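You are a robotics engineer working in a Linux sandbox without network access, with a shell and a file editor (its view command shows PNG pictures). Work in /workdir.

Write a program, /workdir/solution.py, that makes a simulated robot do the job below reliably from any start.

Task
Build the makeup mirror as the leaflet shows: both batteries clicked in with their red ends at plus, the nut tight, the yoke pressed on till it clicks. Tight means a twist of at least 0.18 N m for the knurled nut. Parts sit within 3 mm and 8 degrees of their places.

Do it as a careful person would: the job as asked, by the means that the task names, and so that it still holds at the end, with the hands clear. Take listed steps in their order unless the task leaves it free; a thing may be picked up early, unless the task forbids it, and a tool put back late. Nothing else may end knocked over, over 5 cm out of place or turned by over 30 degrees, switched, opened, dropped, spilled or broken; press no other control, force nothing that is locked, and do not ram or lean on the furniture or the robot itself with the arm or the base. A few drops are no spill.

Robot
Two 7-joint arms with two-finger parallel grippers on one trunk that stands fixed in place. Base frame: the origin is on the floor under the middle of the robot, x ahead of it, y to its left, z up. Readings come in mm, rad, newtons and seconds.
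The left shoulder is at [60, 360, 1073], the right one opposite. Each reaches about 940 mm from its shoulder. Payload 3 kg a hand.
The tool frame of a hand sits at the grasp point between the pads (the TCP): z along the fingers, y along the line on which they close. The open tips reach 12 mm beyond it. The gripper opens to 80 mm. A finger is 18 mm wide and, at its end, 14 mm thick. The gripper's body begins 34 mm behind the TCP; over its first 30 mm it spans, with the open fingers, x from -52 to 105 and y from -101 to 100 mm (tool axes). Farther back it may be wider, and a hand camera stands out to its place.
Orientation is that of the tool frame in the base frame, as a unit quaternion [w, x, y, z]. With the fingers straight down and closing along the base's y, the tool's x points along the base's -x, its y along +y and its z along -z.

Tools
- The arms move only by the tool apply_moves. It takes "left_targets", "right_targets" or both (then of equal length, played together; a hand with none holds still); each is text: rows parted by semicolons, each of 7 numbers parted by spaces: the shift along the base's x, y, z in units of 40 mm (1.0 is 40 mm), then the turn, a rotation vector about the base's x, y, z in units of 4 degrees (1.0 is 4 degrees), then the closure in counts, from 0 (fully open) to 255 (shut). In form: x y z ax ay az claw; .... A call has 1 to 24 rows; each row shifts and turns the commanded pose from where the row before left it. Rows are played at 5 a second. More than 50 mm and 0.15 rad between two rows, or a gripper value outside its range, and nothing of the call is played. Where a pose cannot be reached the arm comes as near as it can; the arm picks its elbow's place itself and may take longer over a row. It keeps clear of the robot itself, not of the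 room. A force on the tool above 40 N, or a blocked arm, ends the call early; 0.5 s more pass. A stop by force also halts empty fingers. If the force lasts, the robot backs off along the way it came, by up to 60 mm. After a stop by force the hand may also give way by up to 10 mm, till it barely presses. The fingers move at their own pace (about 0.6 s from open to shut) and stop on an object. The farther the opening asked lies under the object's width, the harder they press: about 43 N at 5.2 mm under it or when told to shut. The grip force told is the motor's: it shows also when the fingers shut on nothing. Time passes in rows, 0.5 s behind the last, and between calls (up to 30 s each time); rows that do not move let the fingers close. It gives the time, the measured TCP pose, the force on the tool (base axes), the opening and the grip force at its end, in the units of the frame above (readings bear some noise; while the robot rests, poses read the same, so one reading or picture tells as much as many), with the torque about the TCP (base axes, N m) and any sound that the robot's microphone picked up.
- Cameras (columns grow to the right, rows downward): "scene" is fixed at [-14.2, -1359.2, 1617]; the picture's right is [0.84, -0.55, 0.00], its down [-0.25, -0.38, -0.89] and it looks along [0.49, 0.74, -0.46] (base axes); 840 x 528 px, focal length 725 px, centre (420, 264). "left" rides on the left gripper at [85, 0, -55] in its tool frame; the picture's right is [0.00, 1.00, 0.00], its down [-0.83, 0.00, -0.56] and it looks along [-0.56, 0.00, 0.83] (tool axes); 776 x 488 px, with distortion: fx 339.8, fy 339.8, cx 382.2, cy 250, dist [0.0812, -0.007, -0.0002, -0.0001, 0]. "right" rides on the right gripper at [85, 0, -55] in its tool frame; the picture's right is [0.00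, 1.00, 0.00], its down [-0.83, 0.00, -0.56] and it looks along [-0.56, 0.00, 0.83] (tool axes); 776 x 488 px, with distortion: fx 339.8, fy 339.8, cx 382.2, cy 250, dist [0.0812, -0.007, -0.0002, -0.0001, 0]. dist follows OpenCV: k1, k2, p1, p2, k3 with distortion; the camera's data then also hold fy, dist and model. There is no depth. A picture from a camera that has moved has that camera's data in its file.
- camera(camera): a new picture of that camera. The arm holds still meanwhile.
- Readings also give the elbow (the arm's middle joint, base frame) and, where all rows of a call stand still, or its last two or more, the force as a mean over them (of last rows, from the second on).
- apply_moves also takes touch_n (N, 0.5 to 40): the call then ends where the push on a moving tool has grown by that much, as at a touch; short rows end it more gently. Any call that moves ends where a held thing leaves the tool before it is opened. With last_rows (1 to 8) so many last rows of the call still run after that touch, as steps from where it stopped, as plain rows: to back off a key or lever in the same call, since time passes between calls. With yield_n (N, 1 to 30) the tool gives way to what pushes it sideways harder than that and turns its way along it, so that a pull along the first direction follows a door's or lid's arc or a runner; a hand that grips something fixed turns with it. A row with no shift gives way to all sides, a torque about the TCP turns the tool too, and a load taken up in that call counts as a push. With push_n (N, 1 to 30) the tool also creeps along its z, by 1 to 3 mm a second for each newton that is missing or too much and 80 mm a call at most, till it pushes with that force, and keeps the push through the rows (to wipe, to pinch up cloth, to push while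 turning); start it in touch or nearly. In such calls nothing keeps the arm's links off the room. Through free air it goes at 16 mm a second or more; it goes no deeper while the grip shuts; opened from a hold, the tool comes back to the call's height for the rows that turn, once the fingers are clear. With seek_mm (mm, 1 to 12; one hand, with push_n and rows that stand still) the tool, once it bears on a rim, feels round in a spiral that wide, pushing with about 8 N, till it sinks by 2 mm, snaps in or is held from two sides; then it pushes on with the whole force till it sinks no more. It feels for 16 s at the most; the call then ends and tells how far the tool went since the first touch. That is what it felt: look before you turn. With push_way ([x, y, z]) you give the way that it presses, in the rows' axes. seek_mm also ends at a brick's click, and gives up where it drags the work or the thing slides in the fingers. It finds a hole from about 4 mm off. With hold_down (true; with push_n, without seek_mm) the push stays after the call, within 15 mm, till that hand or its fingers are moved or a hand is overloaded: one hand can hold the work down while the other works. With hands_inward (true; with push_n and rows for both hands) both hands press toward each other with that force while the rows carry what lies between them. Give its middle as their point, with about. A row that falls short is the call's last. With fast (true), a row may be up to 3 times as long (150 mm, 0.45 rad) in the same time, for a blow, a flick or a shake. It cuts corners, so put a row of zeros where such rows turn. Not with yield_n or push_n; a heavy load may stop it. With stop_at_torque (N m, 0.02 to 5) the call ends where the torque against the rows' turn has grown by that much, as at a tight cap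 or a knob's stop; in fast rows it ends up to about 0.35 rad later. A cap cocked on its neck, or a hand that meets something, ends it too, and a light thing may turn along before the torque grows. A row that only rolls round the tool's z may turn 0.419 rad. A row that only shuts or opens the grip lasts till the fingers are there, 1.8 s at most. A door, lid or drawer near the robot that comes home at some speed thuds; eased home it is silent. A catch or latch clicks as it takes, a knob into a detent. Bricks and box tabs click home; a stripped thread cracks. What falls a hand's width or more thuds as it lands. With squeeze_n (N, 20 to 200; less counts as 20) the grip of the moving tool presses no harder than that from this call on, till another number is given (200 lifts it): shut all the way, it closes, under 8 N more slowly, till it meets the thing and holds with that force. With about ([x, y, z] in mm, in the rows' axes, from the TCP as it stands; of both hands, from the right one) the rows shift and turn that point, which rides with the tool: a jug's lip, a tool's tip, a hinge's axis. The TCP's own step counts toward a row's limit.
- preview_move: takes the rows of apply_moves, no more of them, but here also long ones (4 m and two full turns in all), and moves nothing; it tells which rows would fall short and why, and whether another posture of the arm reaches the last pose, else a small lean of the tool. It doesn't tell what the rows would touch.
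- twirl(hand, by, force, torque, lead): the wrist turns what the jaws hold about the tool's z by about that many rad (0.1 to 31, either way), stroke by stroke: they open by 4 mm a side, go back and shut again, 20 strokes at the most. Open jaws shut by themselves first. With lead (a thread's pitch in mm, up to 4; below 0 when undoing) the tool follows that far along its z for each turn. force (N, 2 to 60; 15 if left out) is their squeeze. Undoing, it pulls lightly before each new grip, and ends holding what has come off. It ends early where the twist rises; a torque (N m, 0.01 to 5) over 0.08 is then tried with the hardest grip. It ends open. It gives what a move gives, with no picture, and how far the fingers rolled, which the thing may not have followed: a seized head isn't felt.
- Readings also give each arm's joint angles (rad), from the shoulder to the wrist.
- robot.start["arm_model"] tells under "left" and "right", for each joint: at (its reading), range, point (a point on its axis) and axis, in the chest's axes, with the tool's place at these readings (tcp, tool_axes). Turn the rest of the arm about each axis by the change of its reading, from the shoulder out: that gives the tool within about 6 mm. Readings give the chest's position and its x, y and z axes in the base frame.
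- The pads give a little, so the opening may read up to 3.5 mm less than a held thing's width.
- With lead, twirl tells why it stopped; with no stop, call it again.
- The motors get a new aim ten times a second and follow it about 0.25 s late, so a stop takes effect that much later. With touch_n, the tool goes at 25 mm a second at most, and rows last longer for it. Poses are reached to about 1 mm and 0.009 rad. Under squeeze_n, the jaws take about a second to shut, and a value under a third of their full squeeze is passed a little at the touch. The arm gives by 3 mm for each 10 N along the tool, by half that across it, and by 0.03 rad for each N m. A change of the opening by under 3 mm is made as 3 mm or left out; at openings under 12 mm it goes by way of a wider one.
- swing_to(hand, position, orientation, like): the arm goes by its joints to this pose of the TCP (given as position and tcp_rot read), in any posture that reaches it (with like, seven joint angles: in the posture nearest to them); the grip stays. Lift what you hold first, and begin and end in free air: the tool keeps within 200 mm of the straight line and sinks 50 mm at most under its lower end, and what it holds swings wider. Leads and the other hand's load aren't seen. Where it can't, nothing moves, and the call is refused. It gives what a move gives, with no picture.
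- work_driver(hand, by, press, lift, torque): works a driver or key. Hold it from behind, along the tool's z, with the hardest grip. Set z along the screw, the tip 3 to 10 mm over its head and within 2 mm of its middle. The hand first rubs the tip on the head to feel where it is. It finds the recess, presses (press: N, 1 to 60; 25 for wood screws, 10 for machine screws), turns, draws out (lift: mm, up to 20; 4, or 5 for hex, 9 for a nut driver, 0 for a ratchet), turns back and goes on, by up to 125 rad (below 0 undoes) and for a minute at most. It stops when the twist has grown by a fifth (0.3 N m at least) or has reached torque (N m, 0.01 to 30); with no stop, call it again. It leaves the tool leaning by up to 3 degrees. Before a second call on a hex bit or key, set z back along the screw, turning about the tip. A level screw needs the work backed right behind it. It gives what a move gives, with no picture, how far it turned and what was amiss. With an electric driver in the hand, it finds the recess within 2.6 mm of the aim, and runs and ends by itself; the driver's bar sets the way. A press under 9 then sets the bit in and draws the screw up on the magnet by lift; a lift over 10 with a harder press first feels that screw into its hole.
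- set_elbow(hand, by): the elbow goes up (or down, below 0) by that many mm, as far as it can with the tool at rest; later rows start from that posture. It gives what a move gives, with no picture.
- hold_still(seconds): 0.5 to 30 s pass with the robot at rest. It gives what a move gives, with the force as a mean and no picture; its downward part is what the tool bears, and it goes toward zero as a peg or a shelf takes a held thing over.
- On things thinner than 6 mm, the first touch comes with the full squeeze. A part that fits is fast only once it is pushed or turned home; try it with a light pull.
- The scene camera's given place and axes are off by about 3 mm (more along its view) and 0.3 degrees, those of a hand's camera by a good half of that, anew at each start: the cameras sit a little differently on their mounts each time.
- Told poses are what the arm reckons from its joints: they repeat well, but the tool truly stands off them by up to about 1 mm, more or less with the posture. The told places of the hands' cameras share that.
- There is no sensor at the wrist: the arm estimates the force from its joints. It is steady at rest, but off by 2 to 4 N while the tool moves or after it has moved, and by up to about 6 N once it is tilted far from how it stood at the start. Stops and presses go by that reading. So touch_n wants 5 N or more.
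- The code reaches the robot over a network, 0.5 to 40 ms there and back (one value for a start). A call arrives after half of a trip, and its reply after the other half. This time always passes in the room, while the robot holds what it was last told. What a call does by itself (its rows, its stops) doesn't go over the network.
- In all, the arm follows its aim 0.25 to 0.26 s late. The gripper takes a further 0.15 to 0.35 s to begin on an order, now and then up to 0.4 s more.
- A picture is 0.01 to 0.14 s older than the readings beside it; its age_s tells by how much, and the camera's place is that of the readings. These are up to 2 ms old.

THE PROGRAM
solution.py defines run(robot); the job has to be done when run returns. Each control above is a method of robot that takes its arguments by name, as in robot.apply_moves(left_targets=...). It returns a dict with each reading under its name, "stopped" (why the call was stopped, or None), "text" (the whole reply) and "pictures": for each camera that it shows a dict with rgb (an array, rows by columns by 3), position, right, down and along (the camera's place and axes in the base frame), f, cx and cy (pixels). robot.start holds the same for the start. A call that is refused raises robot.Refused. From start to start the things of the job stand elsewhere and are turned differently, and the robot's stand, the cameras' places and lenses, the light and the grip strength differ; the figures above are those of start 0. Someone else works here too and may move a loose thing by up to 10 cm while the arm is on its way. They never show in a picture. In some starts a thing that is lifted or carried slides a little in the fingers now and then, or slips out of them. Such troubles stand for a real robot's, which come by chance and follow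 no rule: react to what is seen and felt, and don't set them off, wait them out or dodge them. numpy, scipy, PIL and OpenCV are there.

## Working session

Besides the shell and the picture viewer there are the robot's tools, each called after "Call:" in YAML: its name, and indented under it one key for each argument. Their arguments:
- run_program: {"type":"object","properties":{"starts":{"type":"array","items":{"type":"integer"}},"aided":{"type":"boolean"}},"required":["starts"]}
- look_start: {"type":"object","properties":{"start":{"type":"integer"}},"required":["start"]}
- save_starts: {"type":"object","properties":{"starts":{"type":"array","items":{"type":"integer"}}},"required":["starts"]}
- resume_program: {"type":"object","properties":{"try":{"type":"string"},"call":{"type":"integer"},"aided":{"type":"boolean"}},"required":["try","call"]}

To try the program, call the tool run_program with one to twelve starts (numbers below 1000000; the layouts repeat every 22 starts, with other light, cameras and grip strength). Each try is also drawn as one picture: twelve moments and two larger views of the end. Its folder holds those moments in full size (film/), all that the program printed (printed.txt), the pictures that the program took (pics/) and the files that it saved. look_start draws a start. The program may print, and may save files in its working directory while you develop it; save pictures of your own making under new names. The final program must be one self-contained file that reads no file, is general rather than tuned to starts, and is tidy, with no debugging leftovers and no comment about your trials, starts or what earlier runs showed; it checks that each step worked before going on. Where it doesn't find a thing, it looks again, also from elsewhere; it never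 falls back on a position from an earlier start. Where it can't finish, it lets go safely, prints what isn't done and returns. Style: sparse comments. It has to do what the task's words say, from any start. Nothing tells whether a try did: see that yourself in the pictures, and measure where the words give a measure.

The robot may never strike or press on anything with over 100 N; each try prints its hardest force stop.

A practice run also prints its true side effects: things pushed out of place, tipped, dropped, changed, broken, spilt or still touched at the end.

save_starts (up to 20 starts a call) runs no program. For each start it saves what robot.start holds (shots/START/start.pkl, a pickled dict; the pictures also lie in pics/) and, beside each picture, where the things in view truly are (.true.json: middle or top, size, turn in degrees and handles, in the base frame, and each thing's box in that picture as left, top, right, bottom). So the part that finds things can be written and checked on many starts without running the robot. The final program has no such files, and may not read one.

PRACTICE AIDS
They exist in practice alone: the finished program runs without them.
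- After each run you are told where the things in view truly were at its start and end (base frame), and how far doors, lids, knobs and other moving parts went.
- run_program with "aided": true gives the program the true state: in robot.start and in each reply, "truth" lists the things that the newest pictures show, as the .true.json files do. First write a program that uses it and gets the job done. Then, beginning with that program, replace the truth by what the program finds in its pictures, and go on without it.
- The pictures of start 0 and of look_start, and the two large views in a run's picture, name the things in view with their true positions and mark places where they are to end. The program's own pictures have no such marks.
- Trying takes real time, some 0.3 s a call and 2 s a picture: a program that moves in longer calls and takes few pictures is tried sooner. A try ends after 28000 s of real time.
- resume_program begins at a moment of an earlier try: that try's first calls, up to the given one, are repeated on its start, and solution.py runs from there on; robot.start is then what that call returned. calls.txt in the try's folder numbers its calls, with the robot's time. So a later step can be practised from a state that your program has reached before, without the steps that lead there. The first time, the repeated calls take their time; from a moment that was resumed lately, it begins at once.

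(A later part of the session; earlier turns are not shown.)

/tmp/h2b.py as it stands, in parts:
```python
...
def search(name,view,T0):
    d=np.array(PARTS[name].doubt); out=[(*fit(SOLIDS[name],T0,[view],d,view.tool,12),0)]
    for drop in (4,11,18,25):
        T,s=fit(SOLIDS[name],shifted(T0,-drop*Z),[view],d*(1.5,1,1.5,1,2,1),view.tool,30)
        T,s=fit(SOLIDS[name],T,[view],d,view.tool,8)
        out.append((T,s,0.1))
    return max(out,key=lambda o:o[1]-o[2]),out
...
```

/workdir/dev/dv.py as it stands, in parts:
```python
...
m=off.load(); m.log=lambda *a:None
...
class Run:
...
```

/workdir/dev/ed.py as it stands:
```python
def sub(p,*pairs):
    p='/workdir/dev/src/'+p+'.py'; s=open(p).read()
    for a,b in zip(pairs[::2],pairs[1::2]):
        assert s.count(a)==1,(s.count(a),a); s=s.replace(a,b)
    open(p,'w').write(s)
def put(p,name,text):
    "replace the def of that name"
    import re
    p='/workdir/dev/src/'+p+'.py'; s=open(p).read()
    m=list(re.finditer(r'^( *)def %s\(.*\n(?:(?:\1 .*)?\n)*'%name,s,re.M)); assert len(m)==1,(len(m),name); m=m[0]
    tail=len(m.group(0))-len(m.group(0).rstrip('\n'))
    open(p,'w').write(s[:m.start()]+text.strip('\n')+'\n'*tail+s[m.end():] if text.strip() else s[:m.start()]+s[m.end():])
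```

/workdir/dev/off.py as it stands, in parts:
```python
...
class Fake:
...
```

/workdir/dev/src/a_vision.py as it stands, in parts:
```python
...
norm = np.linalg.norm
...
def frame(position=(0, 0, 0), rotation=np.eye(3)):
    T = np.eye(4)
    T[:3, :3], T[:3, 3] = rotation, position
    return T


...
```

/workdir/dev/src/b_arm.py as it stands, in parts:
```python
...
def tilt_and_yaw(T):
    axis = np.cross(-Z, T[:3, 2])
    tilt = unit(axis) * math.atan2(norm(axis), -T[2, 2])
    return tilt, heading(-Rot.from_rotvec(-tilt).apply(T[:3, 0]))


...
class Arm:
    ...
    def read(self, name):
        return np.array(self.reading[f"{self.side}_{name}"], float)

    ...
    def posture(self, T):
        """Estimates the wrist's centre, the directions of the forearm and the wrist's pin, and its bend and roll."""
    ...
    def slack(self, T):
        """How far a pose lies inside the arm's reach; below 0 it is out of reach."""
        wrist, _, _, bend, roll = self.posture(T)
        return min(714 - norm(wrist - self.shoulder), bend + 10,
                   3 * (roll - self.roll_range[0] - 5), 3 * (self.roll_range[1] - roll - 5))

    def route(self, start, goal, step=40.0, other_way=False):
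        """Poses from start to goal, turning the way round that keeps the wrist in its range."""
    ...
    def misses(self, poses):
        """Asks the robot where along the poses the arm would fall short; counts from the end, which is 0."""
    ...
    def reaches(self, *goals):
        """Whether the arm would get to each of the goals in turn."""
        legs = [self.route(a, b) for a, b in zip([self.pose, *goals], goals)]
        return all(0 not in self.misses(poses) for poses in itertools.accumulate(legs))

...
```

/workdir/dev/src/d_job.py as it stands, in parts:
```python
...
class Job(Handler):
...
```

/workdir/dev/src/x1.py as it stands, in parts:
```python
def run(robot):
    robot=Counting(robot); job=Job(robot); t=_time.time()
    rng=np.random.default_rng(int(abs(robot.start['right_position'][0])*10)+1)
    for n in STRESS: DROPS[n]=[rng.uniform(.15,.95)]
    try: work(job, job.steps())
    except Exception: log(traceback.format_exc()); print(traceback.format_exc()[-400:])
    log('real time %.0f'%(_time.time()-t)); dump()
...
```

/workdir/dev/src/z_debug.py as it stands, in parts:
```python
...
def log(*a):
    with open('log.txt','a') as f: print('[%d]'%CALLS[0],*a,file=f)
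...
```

```bash
cd /workdir; cat > /tmp/j.py <<'E'
exec(open('/workdir/dev/dv.py').read())
import sys
def T_of(j,s='right'): return frame(j[s+'_position'],Rot.from_quat(np.roll(j[s+'_tcp_rot'],-1)).as_matrix())
def showj(run,a,b):
    r=Run(run); job=m.Job(off.Fake(int(run.split('start')[1])%22)); 
    for j in r.d['joints']:
        if a<=j['call']<=b:
            T=T_of(j); p=job.right.posture(T); t,y=tilt_and_yaw(T)
            print(j['call'],T[:3,3].round(),'yaw %.0f tilt %.0f'%(y,np.degrees(norm(t))),np.degrees(j['right_joint angles']).round(),'elbow',np.round(j['right_elbow']),'model bend %.0f roll %.0f slack %.0f'%(p.bend,p.roll,job.right.slack(T)))
    return job
if __name__=='__main__':
    job=showj('032_start5',255,326); print(job.right.roll_range); print(np.degrees(job.robot.start['arm_model']['right']['range']).round())
E
python3 /tmp/j.py
```

```text
256 [ 881. -422.  904.] yaw 158 tilt 34 [ -24.   52.   24.   81.  -32.   19. -144.] elbow [ 345. -450. 1206.] model bend 16 roll -171 slack 26
257 [ 909. -447.  806.] yaw -179 tilt 38 [ -23.   71.   24.   64.  -41.   12. -166.] elbow [ 370. -458. 1104.] model bend 9 roll -213 slack -26
259 [ 924. -448.  786.] yaw -179 tilt 38 [ -22.   78.   26.   54.  -39.   16. -171.] elbow [ 375. -446. 1066.] model bend 13 roll -202 slack 5
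260 [ 937. -448.  769.] yaw -179 tilt 38 [ -19.   87.   29.   40.  -36.   21. -177.] elbow [ 375. -426. 1020.] model bend 17 roll -200 slack 1
261 [ 937. -448.  770.] yaw -179 tilt 38 [ -19.   86.   29.   41.  -36.   21. -177.] elbow [ 376. -427. 1022.] model bend 17 roll -200 slack 2
262 [ 937. -449.  770.] yaw -179 tilt 38 [ -19.   86.   29.   41.  -36.   21. -177.] elbow [ 375. -427. 1022.] model bend 17 roll -201 slack 1
263 [ 833. -429.  770.] yaw -179 tilt 38 [ -18.   61.    8.   86.  -46.   -4. -150.] elbow [ 364. -444. 1158.] model bend 14 roll -180 slack 24
264 [ 833. -429.  771.] yaw -179 tilt 38 [ -18.   61.    9.   86.  -46.   -4. -150.] elbow [ 364. -445. 1158.] model bend 14 roll -180 slack 24
265 [ 806. -429.  806.] yaw -179 tilt 38 [ -17.   52.    6.   96.  -48.   -7. -146.] elbow [ 348. -440. 1204.] model bend 9 roll 66 slack 19
266 [ 806. -429.  806.] yaw -179 tilt 38 [ -17.   52.    6.   96.  -48.   -7. -146.] elbow [ 348. -440. 1204.] model bend 9 roll 66 slack 19
274 [ 752. -446.  904.] yaw 80 tilt 24 [-13.  30.   5. 111.  -9.  15. -81.] elbow [ 285. -403. 1306.] model bend 15 roll -87 slack 25
275 [ 784. -487.  929.] yaw -89 tilt 9 [ 16.  46. -34.  80.  17.  59.  72.] elbow [ 337. -326. 1242.] model bend 58 roll 86 slack 68
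276 [ 846. -499.  928.] yaw -89 tilt 9 [  6.  62. -30.  48.  18.  72.  75.] elbow [ 375. -368. 1158.] model bend 71 roll 84 slack 8
278 [ 849. -499.  880.] yaw -89 tilt 10 [  6.  66. -29.  48.  18.  68.  76.] elbow [ 381. -369. 1134.] model bend 67 roll 85 slack 7
280 [ 849. -499.  881.] yaw -89 tilt 10 [  6.  67. -29.  47.  18.  69.  76.] elbow [ 381. -370. 1132.] model bend 68 roll 85 slack 6
281 [ 848. -500.  858.] yaw -89 tilt 10 [  5.  68. -29.  48.  18.  67.  76.] elbow [ 382. -370. 1124.] model bend 66 roll 85 slack 7
282 [ 848. -500.  858.] yaw -89 tilt 10 [  5.  68. -29.  48.  18.  67.  76.] elbow [ 382. -370. 1125.] model bend 66 roll 85 slack 7
283 [ 848. -500.  883.] yaw -89 tilt 10 [  6.  66. -29.  48.  18.  69.  75.] elbow [ 380. -370. 1136.] model bend 68 roll 85 slack 7
287 [ 665. -225. 1007.] yaw -0 tilt 10 [ 30.  12. -18. 117.   3.  42.  11.] elbow [ 195. -311. 1366.] model bend 42 roll 14 slack 52
289 [ 663. -225. 1007.] yaw 0 tilt 12 [ 30.  11. -18. 118.   2.  40.  11.] elbow [ 192. -312. 1368.] model bend 40 roll 15 slack 50
290 [ 664. -226.  994.] yaw 0 tilt 12 [ 30.  12. -17. 119.   3.  38.  10.] elbow [ 198. -310. 1365.] model bend 38 roll 15 slack 48
291 [ 663. -226.  985.] yaw 0 tilt 12 [ 30.  13. -17. 120.   4.  36.  10.] elbow [ 200. -308. 1363.] model bend 36 roll 14 slack 46
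292 [ 664. -225.  966.] yaw 1 tilt 12 [ 29.  15. -17. 120.   5.  34.   9.] elbow [ 209. -304. 1358.] model bend 34 roll 14 slack 44
293 [ 663. -225.  966.] yaw 1 tilt 12 [ 29.  15. -17. 120.   5.  34.   9.] elbow [ 208. -305. 1359.] model bend 34 roll 14 slack 44
294 [ 664. -226. 1011.] yaw 1 tilt 12 [ 29.  11. -17. 118.   3.  40.  10.] elbow [ 190. -314. 1369.] model bend 40 roll 14 slack 50
295 [ 664. -226. 1011.] yaw 1 tilt 12 [ 29.  11. -17. 118.   3.  40.  10.] elbow [ 190. -314. 1369.] model bend 40 roll 14 slack 50
298 [ 804. -428.  906.] yaw -177 tilt 38 [ 16.  40. -19.  99.  68.  11. 118.] elbow [ 320. -314. 1265.] model bend 5 roll 73 slack 15
299 [ 806. -430.  804.] yaw -179 tilt 38 [ 10.  52. -11.  90.  85.   6. 102.] elbow [ 358. -325. 1203.] model bend 9 roll 70 slack 19
301 [ 820. -432.  786.] yaw -179 tilt 38 [ 10.  57. -12.  85.  83.   6. 105.] elbow [ 367. -324. 1179.] model bend 9 roll 82 slack 19
302 [ 833. -430.  769.] yaw -179 tilt 38 [ 10.  61. -13.  81.  81.   7. 108.] elbow [ 373. -323. 1157.] model bend 14 roll -181 slack 24
303 [ 833. -430.  769.] yaw -179 tilt 38 [ 10.  61. -12.  81.  81.   7. 108.] elbow [ 373. -323. 1157.] model bend 10 roll 100 slack 20
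304 [ 870. -436.  769.] yaw -179 tilt 38 [ 21.  72. -35.  70.  89.  21. 119.] elbow [ 377. -287. 1105.] model bend 5 roll 78 slack 7
305 [ 872. -436.  772.] yaw -179 tilt 38 [ 22.  73. -36.  70.  90.  22. 119.] elbow [ 377. -285. 1102.] model bend 5 roll 84 slack 11
306 [ 874. -437.  772.] yaw -179 tilt 39 [ 22.  73. -36.  69.  90.  22. 119.] elbow [ 377. -287. 1100.] model bend 6 roll 78 slack 5
307 [ 874. -437.  772.] yaw -179 tilt 38 [ 22.  73. -36.  69.  90.  21. 119.] elbow [ 377. -286. 1100.] model bend 5 roll 79 slack 5
308 [ 846. -438.  807.] yaw -179 tilt 38 [ 25.  64. -36.  81.  92.  21. 112.] elbow [ 365. -274. 1152.] model bend -6 roll -130 slack 4
309 [ 846. -438.  807.] yaw -179 tilt 38 [ 25.  64. -36.  81.  92.  21. 112.] elbow [ 365. -274. 1151.] model bend -6 roll -130 slack 4
310 [ 846. -438.  807.] yaw -179 tilt 38 [ 25.  64. -36.  81.  92.  21. 112.] elbow [ 365. -274. 1151.] model bend -6 roll -130 slack 4
311 [ 846. -438.  837.] yaw -179 tilt 38 [ 26.  61. -37.  83.  89.  22. 115.] elbow [ 358. -271. 1171.] model bend 6 roll 67 slack 16
318 [ 846. -438.  893.] yaw -179 tilt 38 [ 33.  58. -48.  87.  89.  28. 119.] elbow [ 344. -249. 1191.] model bend 5 roll 114 slack -1
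319 [ 819. -460.  965.] yaw -88 tilt 22 [ -4.  71. -39.  25.  55. 101.  70.] elbow [ 376. -433. 1114.] model bend 93 roll 74 slack -5
320 [ 795. -492.  981.] yaw -10 tilt 5 [ 15.  55. -46.  60.  36.  83. -14.] elbow [ 357. -343. 1208.] model bend 77 roll -0 slack 28
323 [ 787. -571.  968.] yaw 50 tilt 5 [  6.  49. -36.  69.  33.  70. -82.] elbow [ 345. -379. 1231.] model bend 65 roll -70 slack 46
326 [ 859. -422.  937.] yaw -70 tilt 10 [ 21.  67. -52.  51.  39.  73.  55.] elbow [ 373. -309. 1150.] model bend 68 roll 71 slack 12
[-209.01  119.  ]
[[-164.  164.]
 [ -99.   99.]
 [-164.  164.]
 [   6.  174.]
 [-164.  164.]
 [ -33.  179.]
 [-209.  119.]]
```

```bash
cd /workdir; awk -F'[][]' '$2>=26 && $2<=60' runs/032_start0/log.txt | cut -c1-190 | sed -E 's/ \(right hand\)//'; echo; awk -F'[][]' '$2>=30 && $2<=52' runs/032_start13/log.txt | grep -v " mv " | cut -c1-150; grep -h "passed its limit" runs/032_start1[37]/log.txt | cut -c1-200
```

```text
[27] way False 0 18 [805. 805. 805. 835. 895. 895. 895.]
[28]   mv r t54 18 (770.1 -157.1 816.0) y-87 e (-0.1 -0.5 0.1) 0.2 F (-1.3 1.7 1.0) Tz 0.19 w49.5  
[29] look r base (771 -180 794) y2 t0|column (647 -167 752) y-60 t0|battery (770 -156 807) y3 t15
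[29] hold battery 0.86 0.87 (0.2 -0.3 0.5 1.0 0.2 0.9) (0.2 -0.3 0.4 1.1 1.0 1.1)
[29] held battery (771.0 -155.7 806.7) 2.6 err (1.0 0.3 -0.3) yaw -0.4
[29] measure 0.16 base (768.9 -126.6 740.3) 5.1 err (-2.4 53.4 0.8) yaw 3.1
[29] TROUBLE the first battery the base is not where it was
[31]   mv r t57 5 (769.7 -156.7 845.7) y-87 e (-0.4 0.3 -0.1) 0.2 F (-1.0 -0.1 -1.6) Tz -0.14 w49.5  
[32] look r base (771 -180 794) y2 t0|column (647 -167 752) y-60 t0|battery (770 -156 837) y3 t15
[32] hold battery 0.88 0.88 (-0.2 -0.2 0.9 0.6 -0.1 0.4) (-0.4 -0.2 1.0 0.6 -0.0 0.4)
[32] held battery (771.0 -155.6 836.2) 3.0 err (1.0 0.4 -0.8) yaw 0.0
[35] way False 0 23 [895. 880. 820. 805.]
[36]   mv r t60 11 (768.3 -251.9 777.4) y-90 e (-0.3 -0.4 0.8) 0.5 F (-3.9 -0.7 6.1) Tz -0.12 w49.5  
[37] look r base (771 -180 794) y2 t0|column (647 -167 752) y-60 t0|battery (769 -250 769) y0 t19
[37] hold battery 0.79 0.84 (-0.2 -0.3 0.7 -0.2 -0.2 0.5) (-1.3 -0.1 1.8 -0.5 -0.7 -0.6)
[37] held battery (770.0 -249.8 768.4) -0.4 err (1.0 0.2 -0.6) yaw -0.4
[38]   mv r t61 1 (769.2 -250.3 776.4) y-89 e (0.5 1.1 4.1) 0.9 F (-3.7 0.7 8.5) Tz -0.06 w49.5  
[39]   mv r t62 1 (769.4 -249.8 776.0) y-89 e (0.7 1.6 3.7) 0.9 F (-6.8 1.7 14.3) Tz 0.07 w49.5  
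[40]   mv r t63 1 (769.5 -250.3 776.4) y-89 e (0.8 1.1 4.1) 0.7 F (-8.9 3.3 20.2) Tz 0.13 w49.5  
[40] TROUBLE the first battery a pose was out of reach
[42]   mv r t66 5 (768.0 -254.2 793.5) y-90 e (-1.4 -3.9 -12.9) 2.9 F (-0.5 0.6 -2.8) Tz -0.20 w49.5  
[43] look r base (771 -180 794) y2 t0|column (647 -167 752) y-60 t0|battery (768 -253 785) y0 t17
[43] hold battery 0.86 0.86 (-0.3 -0.2 1.0 0.1 -0.3 0.0) (-0.7 -0.2 1.4 0.0 -0.5 -0.1)
[43] held battery (769.1 -252.7 783.9) -0.2 err (1.1 0.3 -1.1) yaw -0.2
[46] way False 0 22 [794.]
[47]   mv r t67 2 (768.1 -251.0 777.3) y-90 e (-0.5 0.4 0.6) 0.3 F (-2.5 0.1 -1.3) Tz 0.03 w49.5  
[48] look r base (771 -180 794) y2 t0|column (647 -167 752) y-60 t0|battery (768 -249 769) y0 t19
[48] hold battery 0.81 0.83 (-1.0 -0.1 1.6 -0.2 -0.9 -0.3) (-1.8 -0.1 2.1 -0.4 -0.0 -0.6)
[48] held battery (770.0 -249.9 766.8) 0.3 err (2.0 -0.9 -2.2) yaw 0.3
[49]   mv r t68 1 (769.4 -249.7 776.1) y-90 e (0.8 1.2 2.7) 0.7 F (-5.3 1.7 3.7) Tz 0.19 w49.5  
[50]   mv r t69 1 (768.8 -249.7 775.8) y-90 e (0.2 1.2 2.4) 0.4 F (-6.0 2.9 7.9) Tz 0.24 w49.5  
[51]   mv r t70 1 (769.2 -249.8 776.0) y-90 e (0.6 1.1 2.6) 0.6 F (-7.8 4.2 12.5) Tz 0.35 w49.5  
[52]   mv r t71 9 (770.5 -248.5 774.9) y-90 e (1.3 1.3 19.5) 1.0 F (-2.2 0.6 1.2) Tz 0.04 w49.5 touch_n=7 ['stopped in row 4: the force on the tool changed by as much as was ask
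[53]   mv r t72 2 (770.3 -249.1 775.0) y-90 e (-0.2 -0.6 0.1) 0.2 F (-0.9 0.3 0.2) Tz -0.04 w67.5  
[54]   mv r t74 5 (770.7 -249.7 819.7) y-90 e (0.4 -0.6 -0.3) 0.0 F (-1.3 0.2 -0.7) Tz -0.44 w67.5  
[55]   mv r t75 2 (770.8 -249.8 819.8) y-90 e (0.1 -0.1 0.1) 0.0 F (-1.2 0.1 -0.7) Tz -0.42 w80.1  
[56] look r base (771 -180 794) y2 t0|column (647 -167 752) y-60 t0|battery (762 -348 747) y-6 t85
[56] measure 0.13 battery 2 (768.3 -249.4 747.0) 3.6 err (6.3 98.6 -0.0) yaw 9.6
[56] TROUBLE the first battery the battery is not where it was
[58]   mv r t78 2 (770.8 -249.8 819.8) y-90 e (0.1 0.0 0.0) 0.0 F (-1.3 0.2 -0.8) Tz -0.43 w80.1  
[59]   mv r t79 5 (770.3 -248.8 850.0) y-90 e (-0.5 1.0 0.2) 0.0 F (-0.5 0.6 -1.1) Tz -0.12 w80.1  
[60] way False 0 32 [905. 905. 905. 906. 924. 943. 962. 978. 980.]

[33] look r base (742 -107 794) y-105 t0
[33] measure 0.79 base (741.9 -107.8 739.7) -105.2 err (-0.2 -0.7 0.2) yaw -0.2
[34] way False 0 32 [905. 908. 928.]
[36] look r base (679 -119 794) y-105 t0
[36] turn 0.00 base (743.9 -110.4 739.7) -105.2 err (64.7 8.7 0.2) yaw -0.2
[37] way False 0 32 [928. 928. 928. 928. 928. 928. 928.]
[39] look r base (679 -119 794) y-105 t0
[39] turn 0.00 base (742.9 -107.6 739.7) -105.2 err (63.7 11.5 0.2) yaw -0.2
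[40] way False 0 32 [927. 927. 927. 927. 927. 927. 927. 928. 928.]
[42] look r base (679 -119 794) y-105 t0
[42] turn 0.00 base (742.1 -108.0 739.7) -105.2 err (62.9 11.1 0.2) yaw -0.2
[43] way False 0 32 [927. 927. 927. 927. 927. 927. 927. 927. 927. 927. 927. 927. 927. 927.
[46] look r base (679 -119 794) y-105 t0
[46] turn 0.00 base (742.5 -108.1 739.8) -105.2 err (63.4 11.0 0.3) yaw -0.2
[46] TROUBLE readying the base the base's turn was not seen
[50] way False 0 32 [958. 962. 967. 972. 977. 981. 982.]
[52] look r 
[353]   mv r t532 21 (677.2 -117.6 867.5) y29 e (1.4 0.4 20.8) 0.4 F (-1.3 0.2 5.6) Tz 0.20 w9.9 touch_n=39 ['heard: snap', 'stopped in row 19 (right hand): the force on the tool passed its limit at 4
[126]   mv r t171 21 (778.2 -150.1 786.3) y117 e (2.6 1.3 22.0) 0.3 F (0.3 -0.7 8.0) Tz -0.14 w10.2 touch_n=39 ['stopped in row 20 (right hand): the force on the tool passed its limit at 41 N (the rea
[127]   mv r t174 11 (779.9 -148.6 786.1) y117 e (1.7 1.5 21.8) 0.4 F (-1.0 -1.5 7.3) Tz -0.11 w1.2 touch_n=39 ['stopped in row 11 (right hand): the force on the tool passed its limit at 42 N (the rea
[128]   mv r t176 8 (782.1 -146.5 785.9) y117 e (2.2 2.1 21.8) 0.4 F (-1.2 -0.7 9.1) Tz -0.11 w0.2 touch_n=39 ['stopped in row 8 (right hand): the force on the tool passed its limit at 43 N (the readi
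```

```bash
cd /workdir; awk -F'[][]' '$2>=108 && $2<=145' runs/032_start17/log.txt | sed -E 's/ \(right hand\)//; s/the force on the tool changed by as much as was asked.*/touch/; s/the force on the tool passed its limit at ([0-9]+).*/LIMIT \1/' | cut -c1-200; grep -H "TROUBLE.*base is not where\|TROUBLE.*base's turn" runs/0{2[0-9],3*}_*/log.txt | sed 's/.*TROUBLE//' | sort | uniq -c
```

```text
[108] way False 0 32 [936. 959. 982. 987.]
[109]   mv r t139 7 (730.0 -108.6 985.7) y21 e (-0.3 -0.1 -0.8) 0.5 F (0.5 -1.6 0.9) Tz 0.04 w80.0  
[110] look r 
[111] way False 0 32 [986. 985. 983. 980. 976. 974.]
[112]   mv r t142 11 (764.7 -184.3 974.0) y81 e (0.4 0.7 0.6) 0.4 F (0.0 0.0 0.4) Tz 0.09 w80.0  
[113] look r 
[113] sightings battery 0.52 (775.4 -153.9 769.3) z1.0 0.52 (776.5 -153.1 764.9) z1.0 0.43 (611.5 37.5 754.8) z1.0 0.36 (613.3 31.7 762.9) z1.0 0.34 (778.1 -147.3 755.2) z1.0
[114] way False 0 32 [974. 973. 966. 958. 950. 942. 934. 926. 918. 912.]
[115]   mv r t147 19 (748.6 -129.7 909.6) y-44 e (-0.9 -0.1 -0.8) 0.5 F (0.4 -0.4 2.2) Tz 0.07 w80.0  
[116] look r base (788 -178 794) y-153 t0|battery (776 -154 767) y-154 t22
[116] confirm 0.62 0.65
[116] note battery 2 (775.5 -153.5 767.2) -153.0 err (-0.5 0.5 0.2) yaw 1.0
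[117] way False 0 32 [910. 908. 905. 905. 905. 905. 905. 905. 905. 905. 905. 905.]
[119]   mv r t154 28 (773.6 -152.5 814.6) y117 e (-1.1 -0.3 -0.5) 0.2 F (0.5 -0.9 0.8) Tz 0.08 w40.0  
[120]   mv r t154 1 (774.9 -152.6 797.4) y117 e (0.2 -0.4 1.3) 0.2 F (0.9 -1.0 2.4) Tz -0.07 w40.0  
[121]   mv r t155 1 (774.6 -152.6 795.8) y117 e (-0.1 -0.4 -0.3) 0.2 F (1.0 -0.7 2.1) Tz 0.00 w40.0  
[122]   mv r t157 2 (774.6 -152.6 795.8) y117 e (0.0 0.0 0.0) 0.0 F (1.1 -0.7 2.1) Tz 0.01 w0.0  
[123]   mv r t159 9 (775.2 -152.3 786.7) y117 e (0.6 0.3 4.9) 0.0 F (0.2 0.1 1.7) Tz 0.08 w0.0 touch_n=6 ['stopped in row 8: touch
[124]   mv r t162 21 (775.9 -151.4 786.3) y117 e (0.7 0.9 21.6) 0.0 F (-1.0 -0.8 4.7) Tz 0.02 w0.0 touch_n=24 ['stopped in row 14: touch
[125]   mv r t166 21 (775.6 -151.4 786.3) y117 e (-0.3 0.0 22.0) 0.0 F (-1.0 -0.4 6.2) Tz -0.03 w0.0 touch_n=32 ['stopped in row 17: touch
[126]   mv r t171 21 (778.2 -150.1 786.3) y117 e (2.6 1.3 22.0) 0.3 F (0.3 -0.7 8.0) Tz -0.14 w10.2 touch_n=39 ['stopped in row 20: LIMIT 41
[127]   mv r t174 11 (779.9 -148.6 786.1) y117 e (1.7 1.5 21.8) 0.4 F (-1.0 -1.5 7.3) Tz -0.11 w1.2 touch_n=39 ['stopped in row 11: LIMIT 42
[128]   mv r t176 8 (782.1 -146.5 785.9) y117 e (2.2 2.1 21.8) 0.4 F (-1.2 -0.7 9.1) Tz -0.11 w0.2 touch_n=39 ['stopped in row 8: LIMIT 43
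[128] click False height 0.8
[129]   mv r t176 1 (781.8 -147.3 799.6) y117 e (-0.3 -0.8 -1.3) 0.2 F (1.4 -0.5 2.3) Tz -0.08 w0.0  
[130]   mv r t178 5 (782.1 -147.7 849.8) y117 e (0.3 -0.4 0.2) 0.1 F (0.6 -1.8 2.7) Tz 0.00 w80.0  
[131] look r base (788 -178 794) y-153 t0|battery (776 -154 767) y-154 t24
[131] measure 0.79 base (789.5 -176.3 739.0) -152.9 err (1.5 1.7 -0.5) yaw 0.1
[131] seat battery 0.75 (-1.1 1.1 1.6 0.0 -0.6 -0.5)
[131] note battery 2 (778.7 -152.8 767.7) -153.3 err (2.7 1.2 0.7) yaw 0.7
[131] red ends (0.00 1.00)
[131] ===== the first battery
[133] plan right battery 1 9.3 w 49.5 yaw 23 tilt 0 yaw -63 tilt 5
[134] way False 0 32 [905. 905. 905. 905. 905. 905. 905. 905.]
[135]   mv r t184 22 (610.1 38.9 830.3) y23 e (-1.0 0.2 0.2) 0.1 F (1.2 -0.8 0.1) Tz 0.10 w80.0  
[136] look r battery (611 38 755) y-67 t9
[136] measure 0.81 battery 1 (611.7 38.8 752.6) -67.0 err (0.7 0.8 -2.4) yaw -0.0
[137]   mv r t185 5 (612.2 39.1 782.3) y23 e (0.5 0.3 0.2) 0.0 F (1.9 -1.5 0.0) Tz 0.04 w80.0  
[138] look r battery (611 38 755) y-67 t9
[138] measure 0.77 battery 1 (611.7 38.6 753.1) -66.4 err (0.7 0.6 -1.9) yaw 0.6
[139]   mv r t186 2 (612.2 39.0 782.4) y23 e (0.0 -0.1 0.1) 0.0 F (1.9 -1.5 0.1) Tz 0.04 w80.0  
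[140]   mv r t188 7 (611.6 38.5 759.9) y23 e (-0.1 -0.1 -0.2) 0.2 F (1.4 -2.0 1.4) Tz 0.12 w80.0 touch_n=10 
[141]   mv r t190 2 (611.5 38.6 760.0) y23 e (-0.1 0.1 0.1) 0.1 F (1.0 -1.6 1.4) Tz 0.10 w49.5  
[142]   mv r t192 5 (611.2 38.4 785.1) y23 e (-0.3 -0.2 0.1) 0.0 F (2.6 -0.3 1.7) Tz -0.06 w49.5  
[143] look r battery (611 38 780) y-67 t9
[143] hold battery 0.84 0.85 (1.4 0.4 -1.4 -0.7 1.1 -0.5) (1.7 0.5 -1.7 -0.8 2.8 -0.8)
[143] held battery (610.1 38.5 779.3) -66.1 err (-0.9 0.5 -0.7) yaw 0.9
[145] way False 0 19 [790. 790. 790. 790. 850. 895. 895.]
      8  readying the base the base's turn was not seen
      1  the cover the base is not where it was
      4  the first battery the base is not where it was
      2  the mirror head the base is not where it was
```

```bash
cd /workdir; awk -F'[][]' '$2>=66 && $2<=108' runs/032_start17/log.txt | sed -E 's/ \(right hand\)//; s/the force on the tool changed by as much as was asked.*/touch/; s/the force on the tool passed its limit at ([0-9]+).*/LIMIT \1/' | grep -v " way \|hold batt" | cut -c1-170;  grep -H "TROUBLE the cover the base is not where\|TROUBLE the mirror head the base is not" runs/0{2[0-9],3*}_*/log.txt
```

```text
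[66]   mv r t94 5 (780.1 -89.0 851.2) y110 e (0.4 0.6 0.2) 0.2 F (0.0 0.3 0.3) Tz -0.10 w79.5  
[67] look r base (778 -118 794) y-153 t0|battery (766 -94 767) y-154 t22
[67] measure 0.19 base (786.3 -118.1 739.0) -158.6 err (8.2 -0.2 -0.5) yaw -5.6
[67] TROUBLE the first battery the base is not where it was
[69]   mv r t96 2 (780.1 -88.8 851.4) y110 e (0.0 0.0 0.0) 0.0 F (-0.1 0.3 0.3) Tz -0.08 w79.5  
[70]   mv r t98 5 (779.9 -88.7 881.6) y110 e (-0.2 0.1 0.2) 0.0 F (1.6 -2.3 1.1) Tz -0.08 w79.5  
[72]   mv r t101 15 (737.9 -132.5 985.9) y18 e (-0.3 -0.2 -0.6) 0.3 F (1.1 -1.7 3.0) Tz -0.06 w79.5  
[73] look r 
[75]   mv r t104 11 (769.8 -209.4 972.7) y79 e (0.2 0.6 -0.7) 0.2 F (0.7 -1.0 0.6) Tz 0.10 w79.5  
[76] look r 
[76] sightings base 0.50 (778.6 -117.8 739.5) z1.0
[78]   mv r t109 19 (754.2 -94.3 898.3) y-41 e (1.1 -0.5 0.4) 0.4 F (1.4 -0.8 1.4) Tz -0.02 w79.5  
[79] look r base (778 -118 794) y-153 t0|battery (766 -94 767) y-154 t22
[79] confirm 0.46 0.48
[79] note base (777.9 -118.0 739.1) 5.8 err (-0.0 -0.1 -0.4) yaw -21.2
[81]   mv r t112 11 (756.7 -124.0 931.5) y19 e (-0.1 0.1 -0.4) 0.5 F (0.7 -1.4 1.7) Tz 0.05 w79.5  
[82] look r base (778 -118 794) y-153 t0|battery (766 -94 767) y-154 t22
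[82] turn 0.95 base (778.1 -118.0 739.4) -152.3 err (0.1 -0.0 -0.1) yaw 0.7
[82] measure 0.82 base (778.2 -118.0 739.3) -153.0 err (0.0 -0.0 -0.2) yaw 0.0
[82] base goes by 10.0 -60.0 0.0
[84] plan right base 1.0 w 11.8 yaw 12 tilt 0 yaw 12 tilt 0
[86]   mv r t114 5 (777.6 -118.3 893.0) y12 e (-0.3 -0.3 -0.3) 0.3 F (1.2 -0.7 1.4) Tz 0.13 w79.5  
[87] look r base (778 -118 794) y-153 t0|battery (766 -94 767) y-154 t22
[87] measure 0.81 base (778.1 -118.0 739.2) -153.0 err (-0.2 0.0 -0.3) yaw -0.0
[88]   mv r t116 5 (777.9 -117.9 846.1) y12 e (0.1 0.1 0.8) 0.3 F (1.5 -1.4 2.9) Tz 0.08 w79.5  
[89] look r base (778 -118 794) y-153 t0|battery (766 -94 767) y-154 t22
[89] measure 0.76 base (777.9 -117.9 738.8) -153.1 err (-0.4 0.1 -0.7) yaw -0.1
[90]   mv r t118 2 (777.9 -118.1 846.0) y12 e (0.0 -0.2 -0.1) 0.6 F (1.5 -1.5 3.0) Tz 0.02 w39.5  
[91]   mv r t120 7 (777.8 -117.0 823.4) y12 e (0.1 1.0 0.1) 0.4 F (1.3 -0.8 0.9) Tz 0.08 w39.5 touch_n=10 
[92]   mv r t121 2 (777.7 -118.1 823.4) y12 e (-0.1 -1.1 0.0) 0.3 F (0.4 -1.2 1.1) Tz 0.06 w11.2  
[93]   mv r t123 5 (778.1 -117.8 847.7) y12 e (0.4 0.3 -0.7) 0.3 F (0.7 -1.0 -8.8) Tz -0.02 w11.2  
[94] look r base (778 -118 819) y-153 t0|battery (766 -94 792) y-154 t23
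[94] hold base 0.74 0.74 (0.0 -0.1 -0.4 -0.0 -0.1 -0.2) (0.2 -0.1 -0.3 -0.0 -0.3 -0.0)
[94] held base (778.6 -118.1 763.6) -152.7 err (0.3 0.1 -0.9) yaw 0.3
[97]   mv r t126 13 (788.3 -177.8 843.1) y12 e (0.2 0.1 -0.2) 0.3 F (1.2 -0.4 -6.7) Tz 0.11 w11.2  
[98] look r base (789 -178 815) y-153 t0|battery (777 -154 787) y-154 t23
[98] hold base 0.73 0.73 (0.0 -0.1 -0.4 0.0 -0.1 -0.0) (0.1 -0.1 -0.4 0.0 -0.1 -0.0)
[98] held base (788.9 -177.8 758.9) -153.4 err (-0.5 0.4 -1.6) yaw -0.4
[99]   mv r t128 1 (787.5 -177.7 839.6) y12 e (-0.7 0.2 0.3) 0.5 F (1.6 -0.1 -6.9) Tz 0.05 w11.2  
[100]   mv r t130 9 (788.1 -177.5 823.5) y12 e (0.6 0.2 2.2) 0.5 F (3.4 0.6 -1.7) Tz 0.14 w11.2 touch_n=10 
[101]   mv r t132 2 (787.9 -177.6 823.5) y12 e (-0.2 -0.1 0.0) 0.2 F (1.0 0.1 1.5) Tz 0.11 w29.2  
[102]   mv r t133 5 (788.0 -177.6 866.4) y12 e (0.1 0.0 -2.1) 0.0 F (1.1 0.2 0.6) Tz 0.03 w29.2  
[103]   mv r t135 2 (787.9 -177.5 866.3) y12 e (-0.1 0.1 -0.1) 0.1 F (1.9 -0.6 1.5) Tz 0.05 w80.0  
[104] look r base (788 -178 794) y-153 t0|battery (776 -154 767) y-154 t22
[104] measure 0.79 base (788.4 -177.7 738.8) -152.9 err (0.2 0.3 -0.7) yaw 0.1
[106]   mv r t137 6 (766.9 -182.5 932.1) y14 e (0.1 -0.4 0.5) 0.5 F (1.1 -0.3 0.5) Tz 0.03 w80.0  
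[107] look r base (788 -178 794) y-153 t0|battery (776 -154 767) y-154 t22
[107] turn 0.90 base (788.2 -178.0 739.4) -150.9 err (-0.0 -0.0 -0.1) yaw 2.1
[107] measure 0.83 base (788.2 -178.0 739.4) -152.8 err (-0.0 -0.0 -0.1) yaw 0.2
runs/025_start7/log.txt:[100] TROUBLE the cover the base is not where it was
runs/026_start6/log.txt:[295] TROUBLE the mirror head the base is not where it was
runs/028_start17/log.txt:[288] TROUBLE the mirror head the base is not where it was
```

```bash
cd /workdir; awk -F'[][]' '$2>=50 && $2<=66' runs/032_start17/log.txt | sed -E 's/ \(right hand\)//; s/the force on the tool changed by as much as was asked.*/touch/; s/the force on the tool passed its limit at ([0-9]+).*/LIMIT \1/' | grep -v " way " | cut -c1-190;  awk -F'[][]' '$2>=92 && $2<=100' runs/025_start7/log.txt | grep -E "look|measure"
```

```text
[50] look r cover (803 77 759) y129 t0|battery (611 38 755) y-67 t9|battery (652 55 780) y113 t9
[50] hold battery 0.87 0.88 (0.8 -0.3 0.2 0.2 0.6 0.6) (1.0 -0.4 0.0 0.3 1.4 0.7)
[50] held battery (652.3 54.7 778.5) 112.4 err (0.3 -0.3 -1.5) yaw -0.6
[53]   mv r t76 19 (776.8 -91.0 810.0) y111 e (-1.3 0.4 -0.7) 0.4 F (1.2 -0.6 2.7) Tz -0.04 w49.5  
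[54] look r base (789 -118 794) y-160 t0|battery (777 -92 805) y-159 t14
[54] hold battery 0.60 0.62 (0.9 -0.3 0.6 -0.4 0.6 -0.4) (0.9 -0.3 0.5 0.0 2.0 0.2)
[54] held battery (778.5 -90.6 802.9) -159.0 err (1.5 1.4 -2.1) yaw -0.0
[54] measure 0.70 base (789.7 -116.2 739.2) -159.7 err (0.6 1.8 -0.3) yaw 0.3
[55]   mv r t77 1 (779.9 -90.1 811.3) y110 e (0.4 -0.6 0.4) 0.3 F (0.7 -0.5 3.2) Tz -0.06 w49.5  
[56]   mv r t78 1 (778.8 -89.4 797.2) y110 e (-0.7 0.1 0.3) 0.4 F (0.5 -1.5 2.5) Tz -0.03 w49.5 touch_n=10 
[57]   mv r t79 1 (779.8 -89.2 789.0) y110 e (0.3 0.3 0.1) 0.3 F (1.4 -0.2 2.6) Tz 0.09 w49.5 touch_n=10 
[58]   mv r t81 9 (780.4 -89.2 783.9) y110 e (0.6 0.0 8.9) 0.1 F (0.6 -1.2 2.7) Tz 0.07 w49.5 touch_n=6 ['stopped in row 7: touch
[59]   mv r t82 2 (780.4 -89.2 784.0) y110 e (0.0 0.0 0.1) 0.0 F (0.6 -1.2 3.2) Tz 0.07 w57.5  
[60]   mv r t83 1 (779.6 -89.2 793.9) y110 e (-0.8 0.0 -0.1) 0.1 F (0.3 -0.2 2.0) Tz 0.02 w57.5  
[61]   mv r t84 1 (780.1 -89.1 796.7) y110 e (0.6 -0.2 0.7) 0.6 F (0.6 0.0 0.4) Tz -0.07 w57.5  
[62]   mv r t85 2 (780.0 -88.9 796.2) y110 e (-0.1 0.2 -0.5) 0.5 F (0.9 -0.9 1.6) Tz -0.08 w0.0  
[63]   mv r t87 9 (780.6 -88.5 793.4) y110 e (0.6 0.4 11.2) 0.0 F (1.5 -0.6 0.8) Tz -0.07 w0.0 touch_n=6 ['stopped in row 5: touch
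[64]   mv r t91 21 (780.5 -87.5 786.8) y110 e (-0.1 1.0 15.4) 0.0 F (-0.8 -0.7 2.5) Tz -0.01 w0.0 touch_n=24 ['heard: snap', 'stopped in row 20: touch
[64] click True height 1.8
[65]   mv r t92 1 (779.7 -89.6 801.0) y110 e (-0.8 -2.1 -0.8) 0.1 F (1.2 -1.4 1.0) Tz 0.00 w0.0  
[66]   mv r t94 5 (780.1 -89.0 851.2) y110 e (0.4 0.6 0.2) 0.2 F (0.0 0.3 0.3) Tz -0.10 w79.5  
[92] look r base (786 -192 794) y-132 t0|cover (786 -193 775) y-39 t0|battery (806 -210 767) y-133 t16|battery (766 -174 767) y-131 t21
[92] measure 0.63 cover (786.4 -193.5 755.7) -130.8 err (0.5 -0.8 0.2)
[98] look r base (786 -192 794) y-132 t0|cover (786 -193 801) y-40 t0|battery (806 -210 767) y-133 t16|battery (766 -174 767) y-131 t21
[100] look r base (764 -300 877) y-147 t5|cover (762 -301 893) y-54 t1|head (837 -406 813) y-69 t0|battery (781 -322 850) y-148 t15|battery (751 -277 849) y-146 t22
[100] measure 0.01 base (781.2 -190.9 739.9) -130.5 err (17.0 109.0 -82.6) yaw 16.5
```

```bash
cd /workdir; cat > dev/slips.py <<'E'
import glob,re,sys
for f in sorted(glob.glob('/workdir/runs/%s*/log.txt'%(sys.argv[1] if len(sys.argv)>1 else '0'))):
    L=open(f).read().split('\n'); grip=None
    for i,l in enumerate(L):
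        if ' mv ' not in l: 
            if 'TROUBLE' in l and 'slipped out' in l or 'slid in the' in l: print(f.split('/')[-2],l[:90])
            continue
        t=int(re.search(r' t(\d+)',l)[1]); 
        if 'left the tool' in l or ('passed its limit' in l and 'touch_n' not in l):
            # find the rise after the last grip
            j=i
            while j>0 and not ('touch_n=10' in L[j-2] and ' mv ' in L[j-1] and re.search(r't\d+ 2 \(',L[j-1])): j-=1
            t0=int(re.search(r' t(\d+)',L[j-1])[1]) if j else -1
            z0=float(re.search(r'\(\S+ \S+ (\S+)\)',L[j-1])[1]) if j else 0; p=re.search(r'\((\S+) (\S+) (\S+)\)',l); p0=re.search(r'\((\S+) (\S+) (\S+)\)',L[j-1]) if j else p
            tr=next((x for x in L[i:i+3] if 'TROUBLE' in x),'')
            print(f.split('/')[-2],tr.split('TROUBLE')[-1].split(' stopped')[0],'dt',t-t0,'dz %.0f'%(float(p[3])-z0),'dxy %.0f'%(((float(p[1])-float(p0[1]))**2+(float(p[2])-float(p0[2]))**2)**.5),re.search(r'row \d+',l)[0],'LIMIT' if 'limit' in l else '')
E
python3 dev/slips.py
```

```text
016_start3  dt 21 dz 23 dxy 226 row 4 LIMIT
016_start3  dt 17 dz 23 dxy 208 row 5 LIMIT
017_start3  dt 18 dz 23 dxy 208 row 5 LIMIT
020_start3  dt 440 dz 755 dxy 0 row 9 LIMIT
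020_start3  dt 446 dz 755 dxy 0 row 9 LIMIT
021_start3  dt 445 dz 755 dxy 0 row 9 LIMIT
021_start3  dt 450 dz 755 dxy 0 row 9 LIMIT
023_start1  the nut dt 1 dz 26 dxy 0 row 5 
023_start9  dt 30 dz 119 dxy 196 row 1 
023_start9 [170] TROUBLE the cover the cover slipped out
025_start5  the cover dt 4 dz 83 dxy 94 row 6 
025_start5  the nut dt 4 dz 90 dxy 193 row 12 
026_start6  the second battery dt 5 dz 138 dxy 181 row 15 
027_start11  dt 3 dz 125 dxy 0 row 4 
027_start11  the nut dt 2 dz 25 dxy 0 row 5 
027_start14  the column dt 1 dz 24 dxy 0 row 5 
027_start14  dt 4 dz 148 dxy 0 row 6 
027_start14  the nut dt 4 dz 143 dxy 0 row 6 
028_start11 [221] TROUBLE the mirror head the head slid in the fingers
028_start11  the mirror head dt 2 dz 25 dxy 1 row 5 
028_start16  the first battery dt 3 dz 138 dxy 2 row 6 
028_start9  readying the base dt 4 dz 56 dxy 37 row 4 
028_start9 [48] TROUBLE readying the base the base slipped out
032_start1  readying the base dt 1 dz 18 dxy 1 row 5 LIMIT
032_start1  the nut dt 2 dz 26 dxy 0 row 5 
032_start16  the first battery dt 3 dz 27 dxy 57 row 7 
032_start16  the yoke dt 1 dz 25 dxy 0 row 5 
```

```bash
cd /workdir; cp -r dev/src dev/src_v4; cat dev/ed.py; python3 - <<'E'
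import sys; sys.path.insert(0,'dev')
from ed import *
sub('b_arm','''        wrist, _, _, bend, roll = self.posture(T)
        return min(714 - norm(wrist - self.shoulder), bend + 10,
                   3 * (roll - self.roll_range[0] - 5), 3 * (self.roll_range[1] - roll - 5))
''','''        wrist, _, _, bend, roll = self.posture(T)
        # With the wrist nearly straight, the forearm takes over some of the roll.
        spare_roll = min(roll - self.roll_range[0], self.roll_range[1] - roll) - 5 + max(0, 25 - abs(bend))
        return min(714 - norm(wrist - self.shoulder), bend + 10, 3 * spare_roll)
''')
put('b_arm','reaches','''    def reaches(self, *goals, by=()):
        """Whether the arm would get to each of the goals in turn, after going by some poses."""
        poses = list(by)
        for goal in goals:
            poses += self.route(poses[-1] if poses else self.pose, goal)
            if 0 in self.misses(poses):
                return False
        return True
''')
E
grep -n "def reaches" -A10 dev/src/b_arm.py
```

```text
def sub(p,*pairs):
    p='/workdir/dev/src/'+p+'.py'; s=open(p).read()
    for a,b in zip(pairs[::2],pairs[1::2]):
        assert s.count(a)==1,(s.count(a),a); s=s.replace(a,b)
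    open(p,'w').write(s)
def put(p,name,text):
    "replace the def of that name"
    import re
    p='/workdir/dev/src/'+p+'.py'; s=open(p).read()
    m=list(re.finditer(r'^( *)def %s\(.*\n(?:(?:\1 .*)?\n)*'%name,s,re.M)); assert len(m)==1,(len(m),name); m=m[0]
    tail=len(m.group(0))-len(m.group(0).rstrip('\n'))
    open(p,'w').write(s[:m.start()]+text.strip('\n')+'\n'*tail+s[m.end():] if text.strip() else s[:m.start()]+s[m.end():])
118:    def reaches(self, *goals, by=()):
119-        """Whether the arm would get to each of the goals in turn, after going by some poses."""
120-        poses = list(by)
121-        for goal in goals:
122-            poses += self.route(poses[-1] if poses else self.pose, goal)
123-            if 0 in self.misses(poses):
124-                return False
125-        return True
126-
127-    def play(self, poses, **options):
128-        """Moves through the poses; gives why the robot stopped early, or None."""
```

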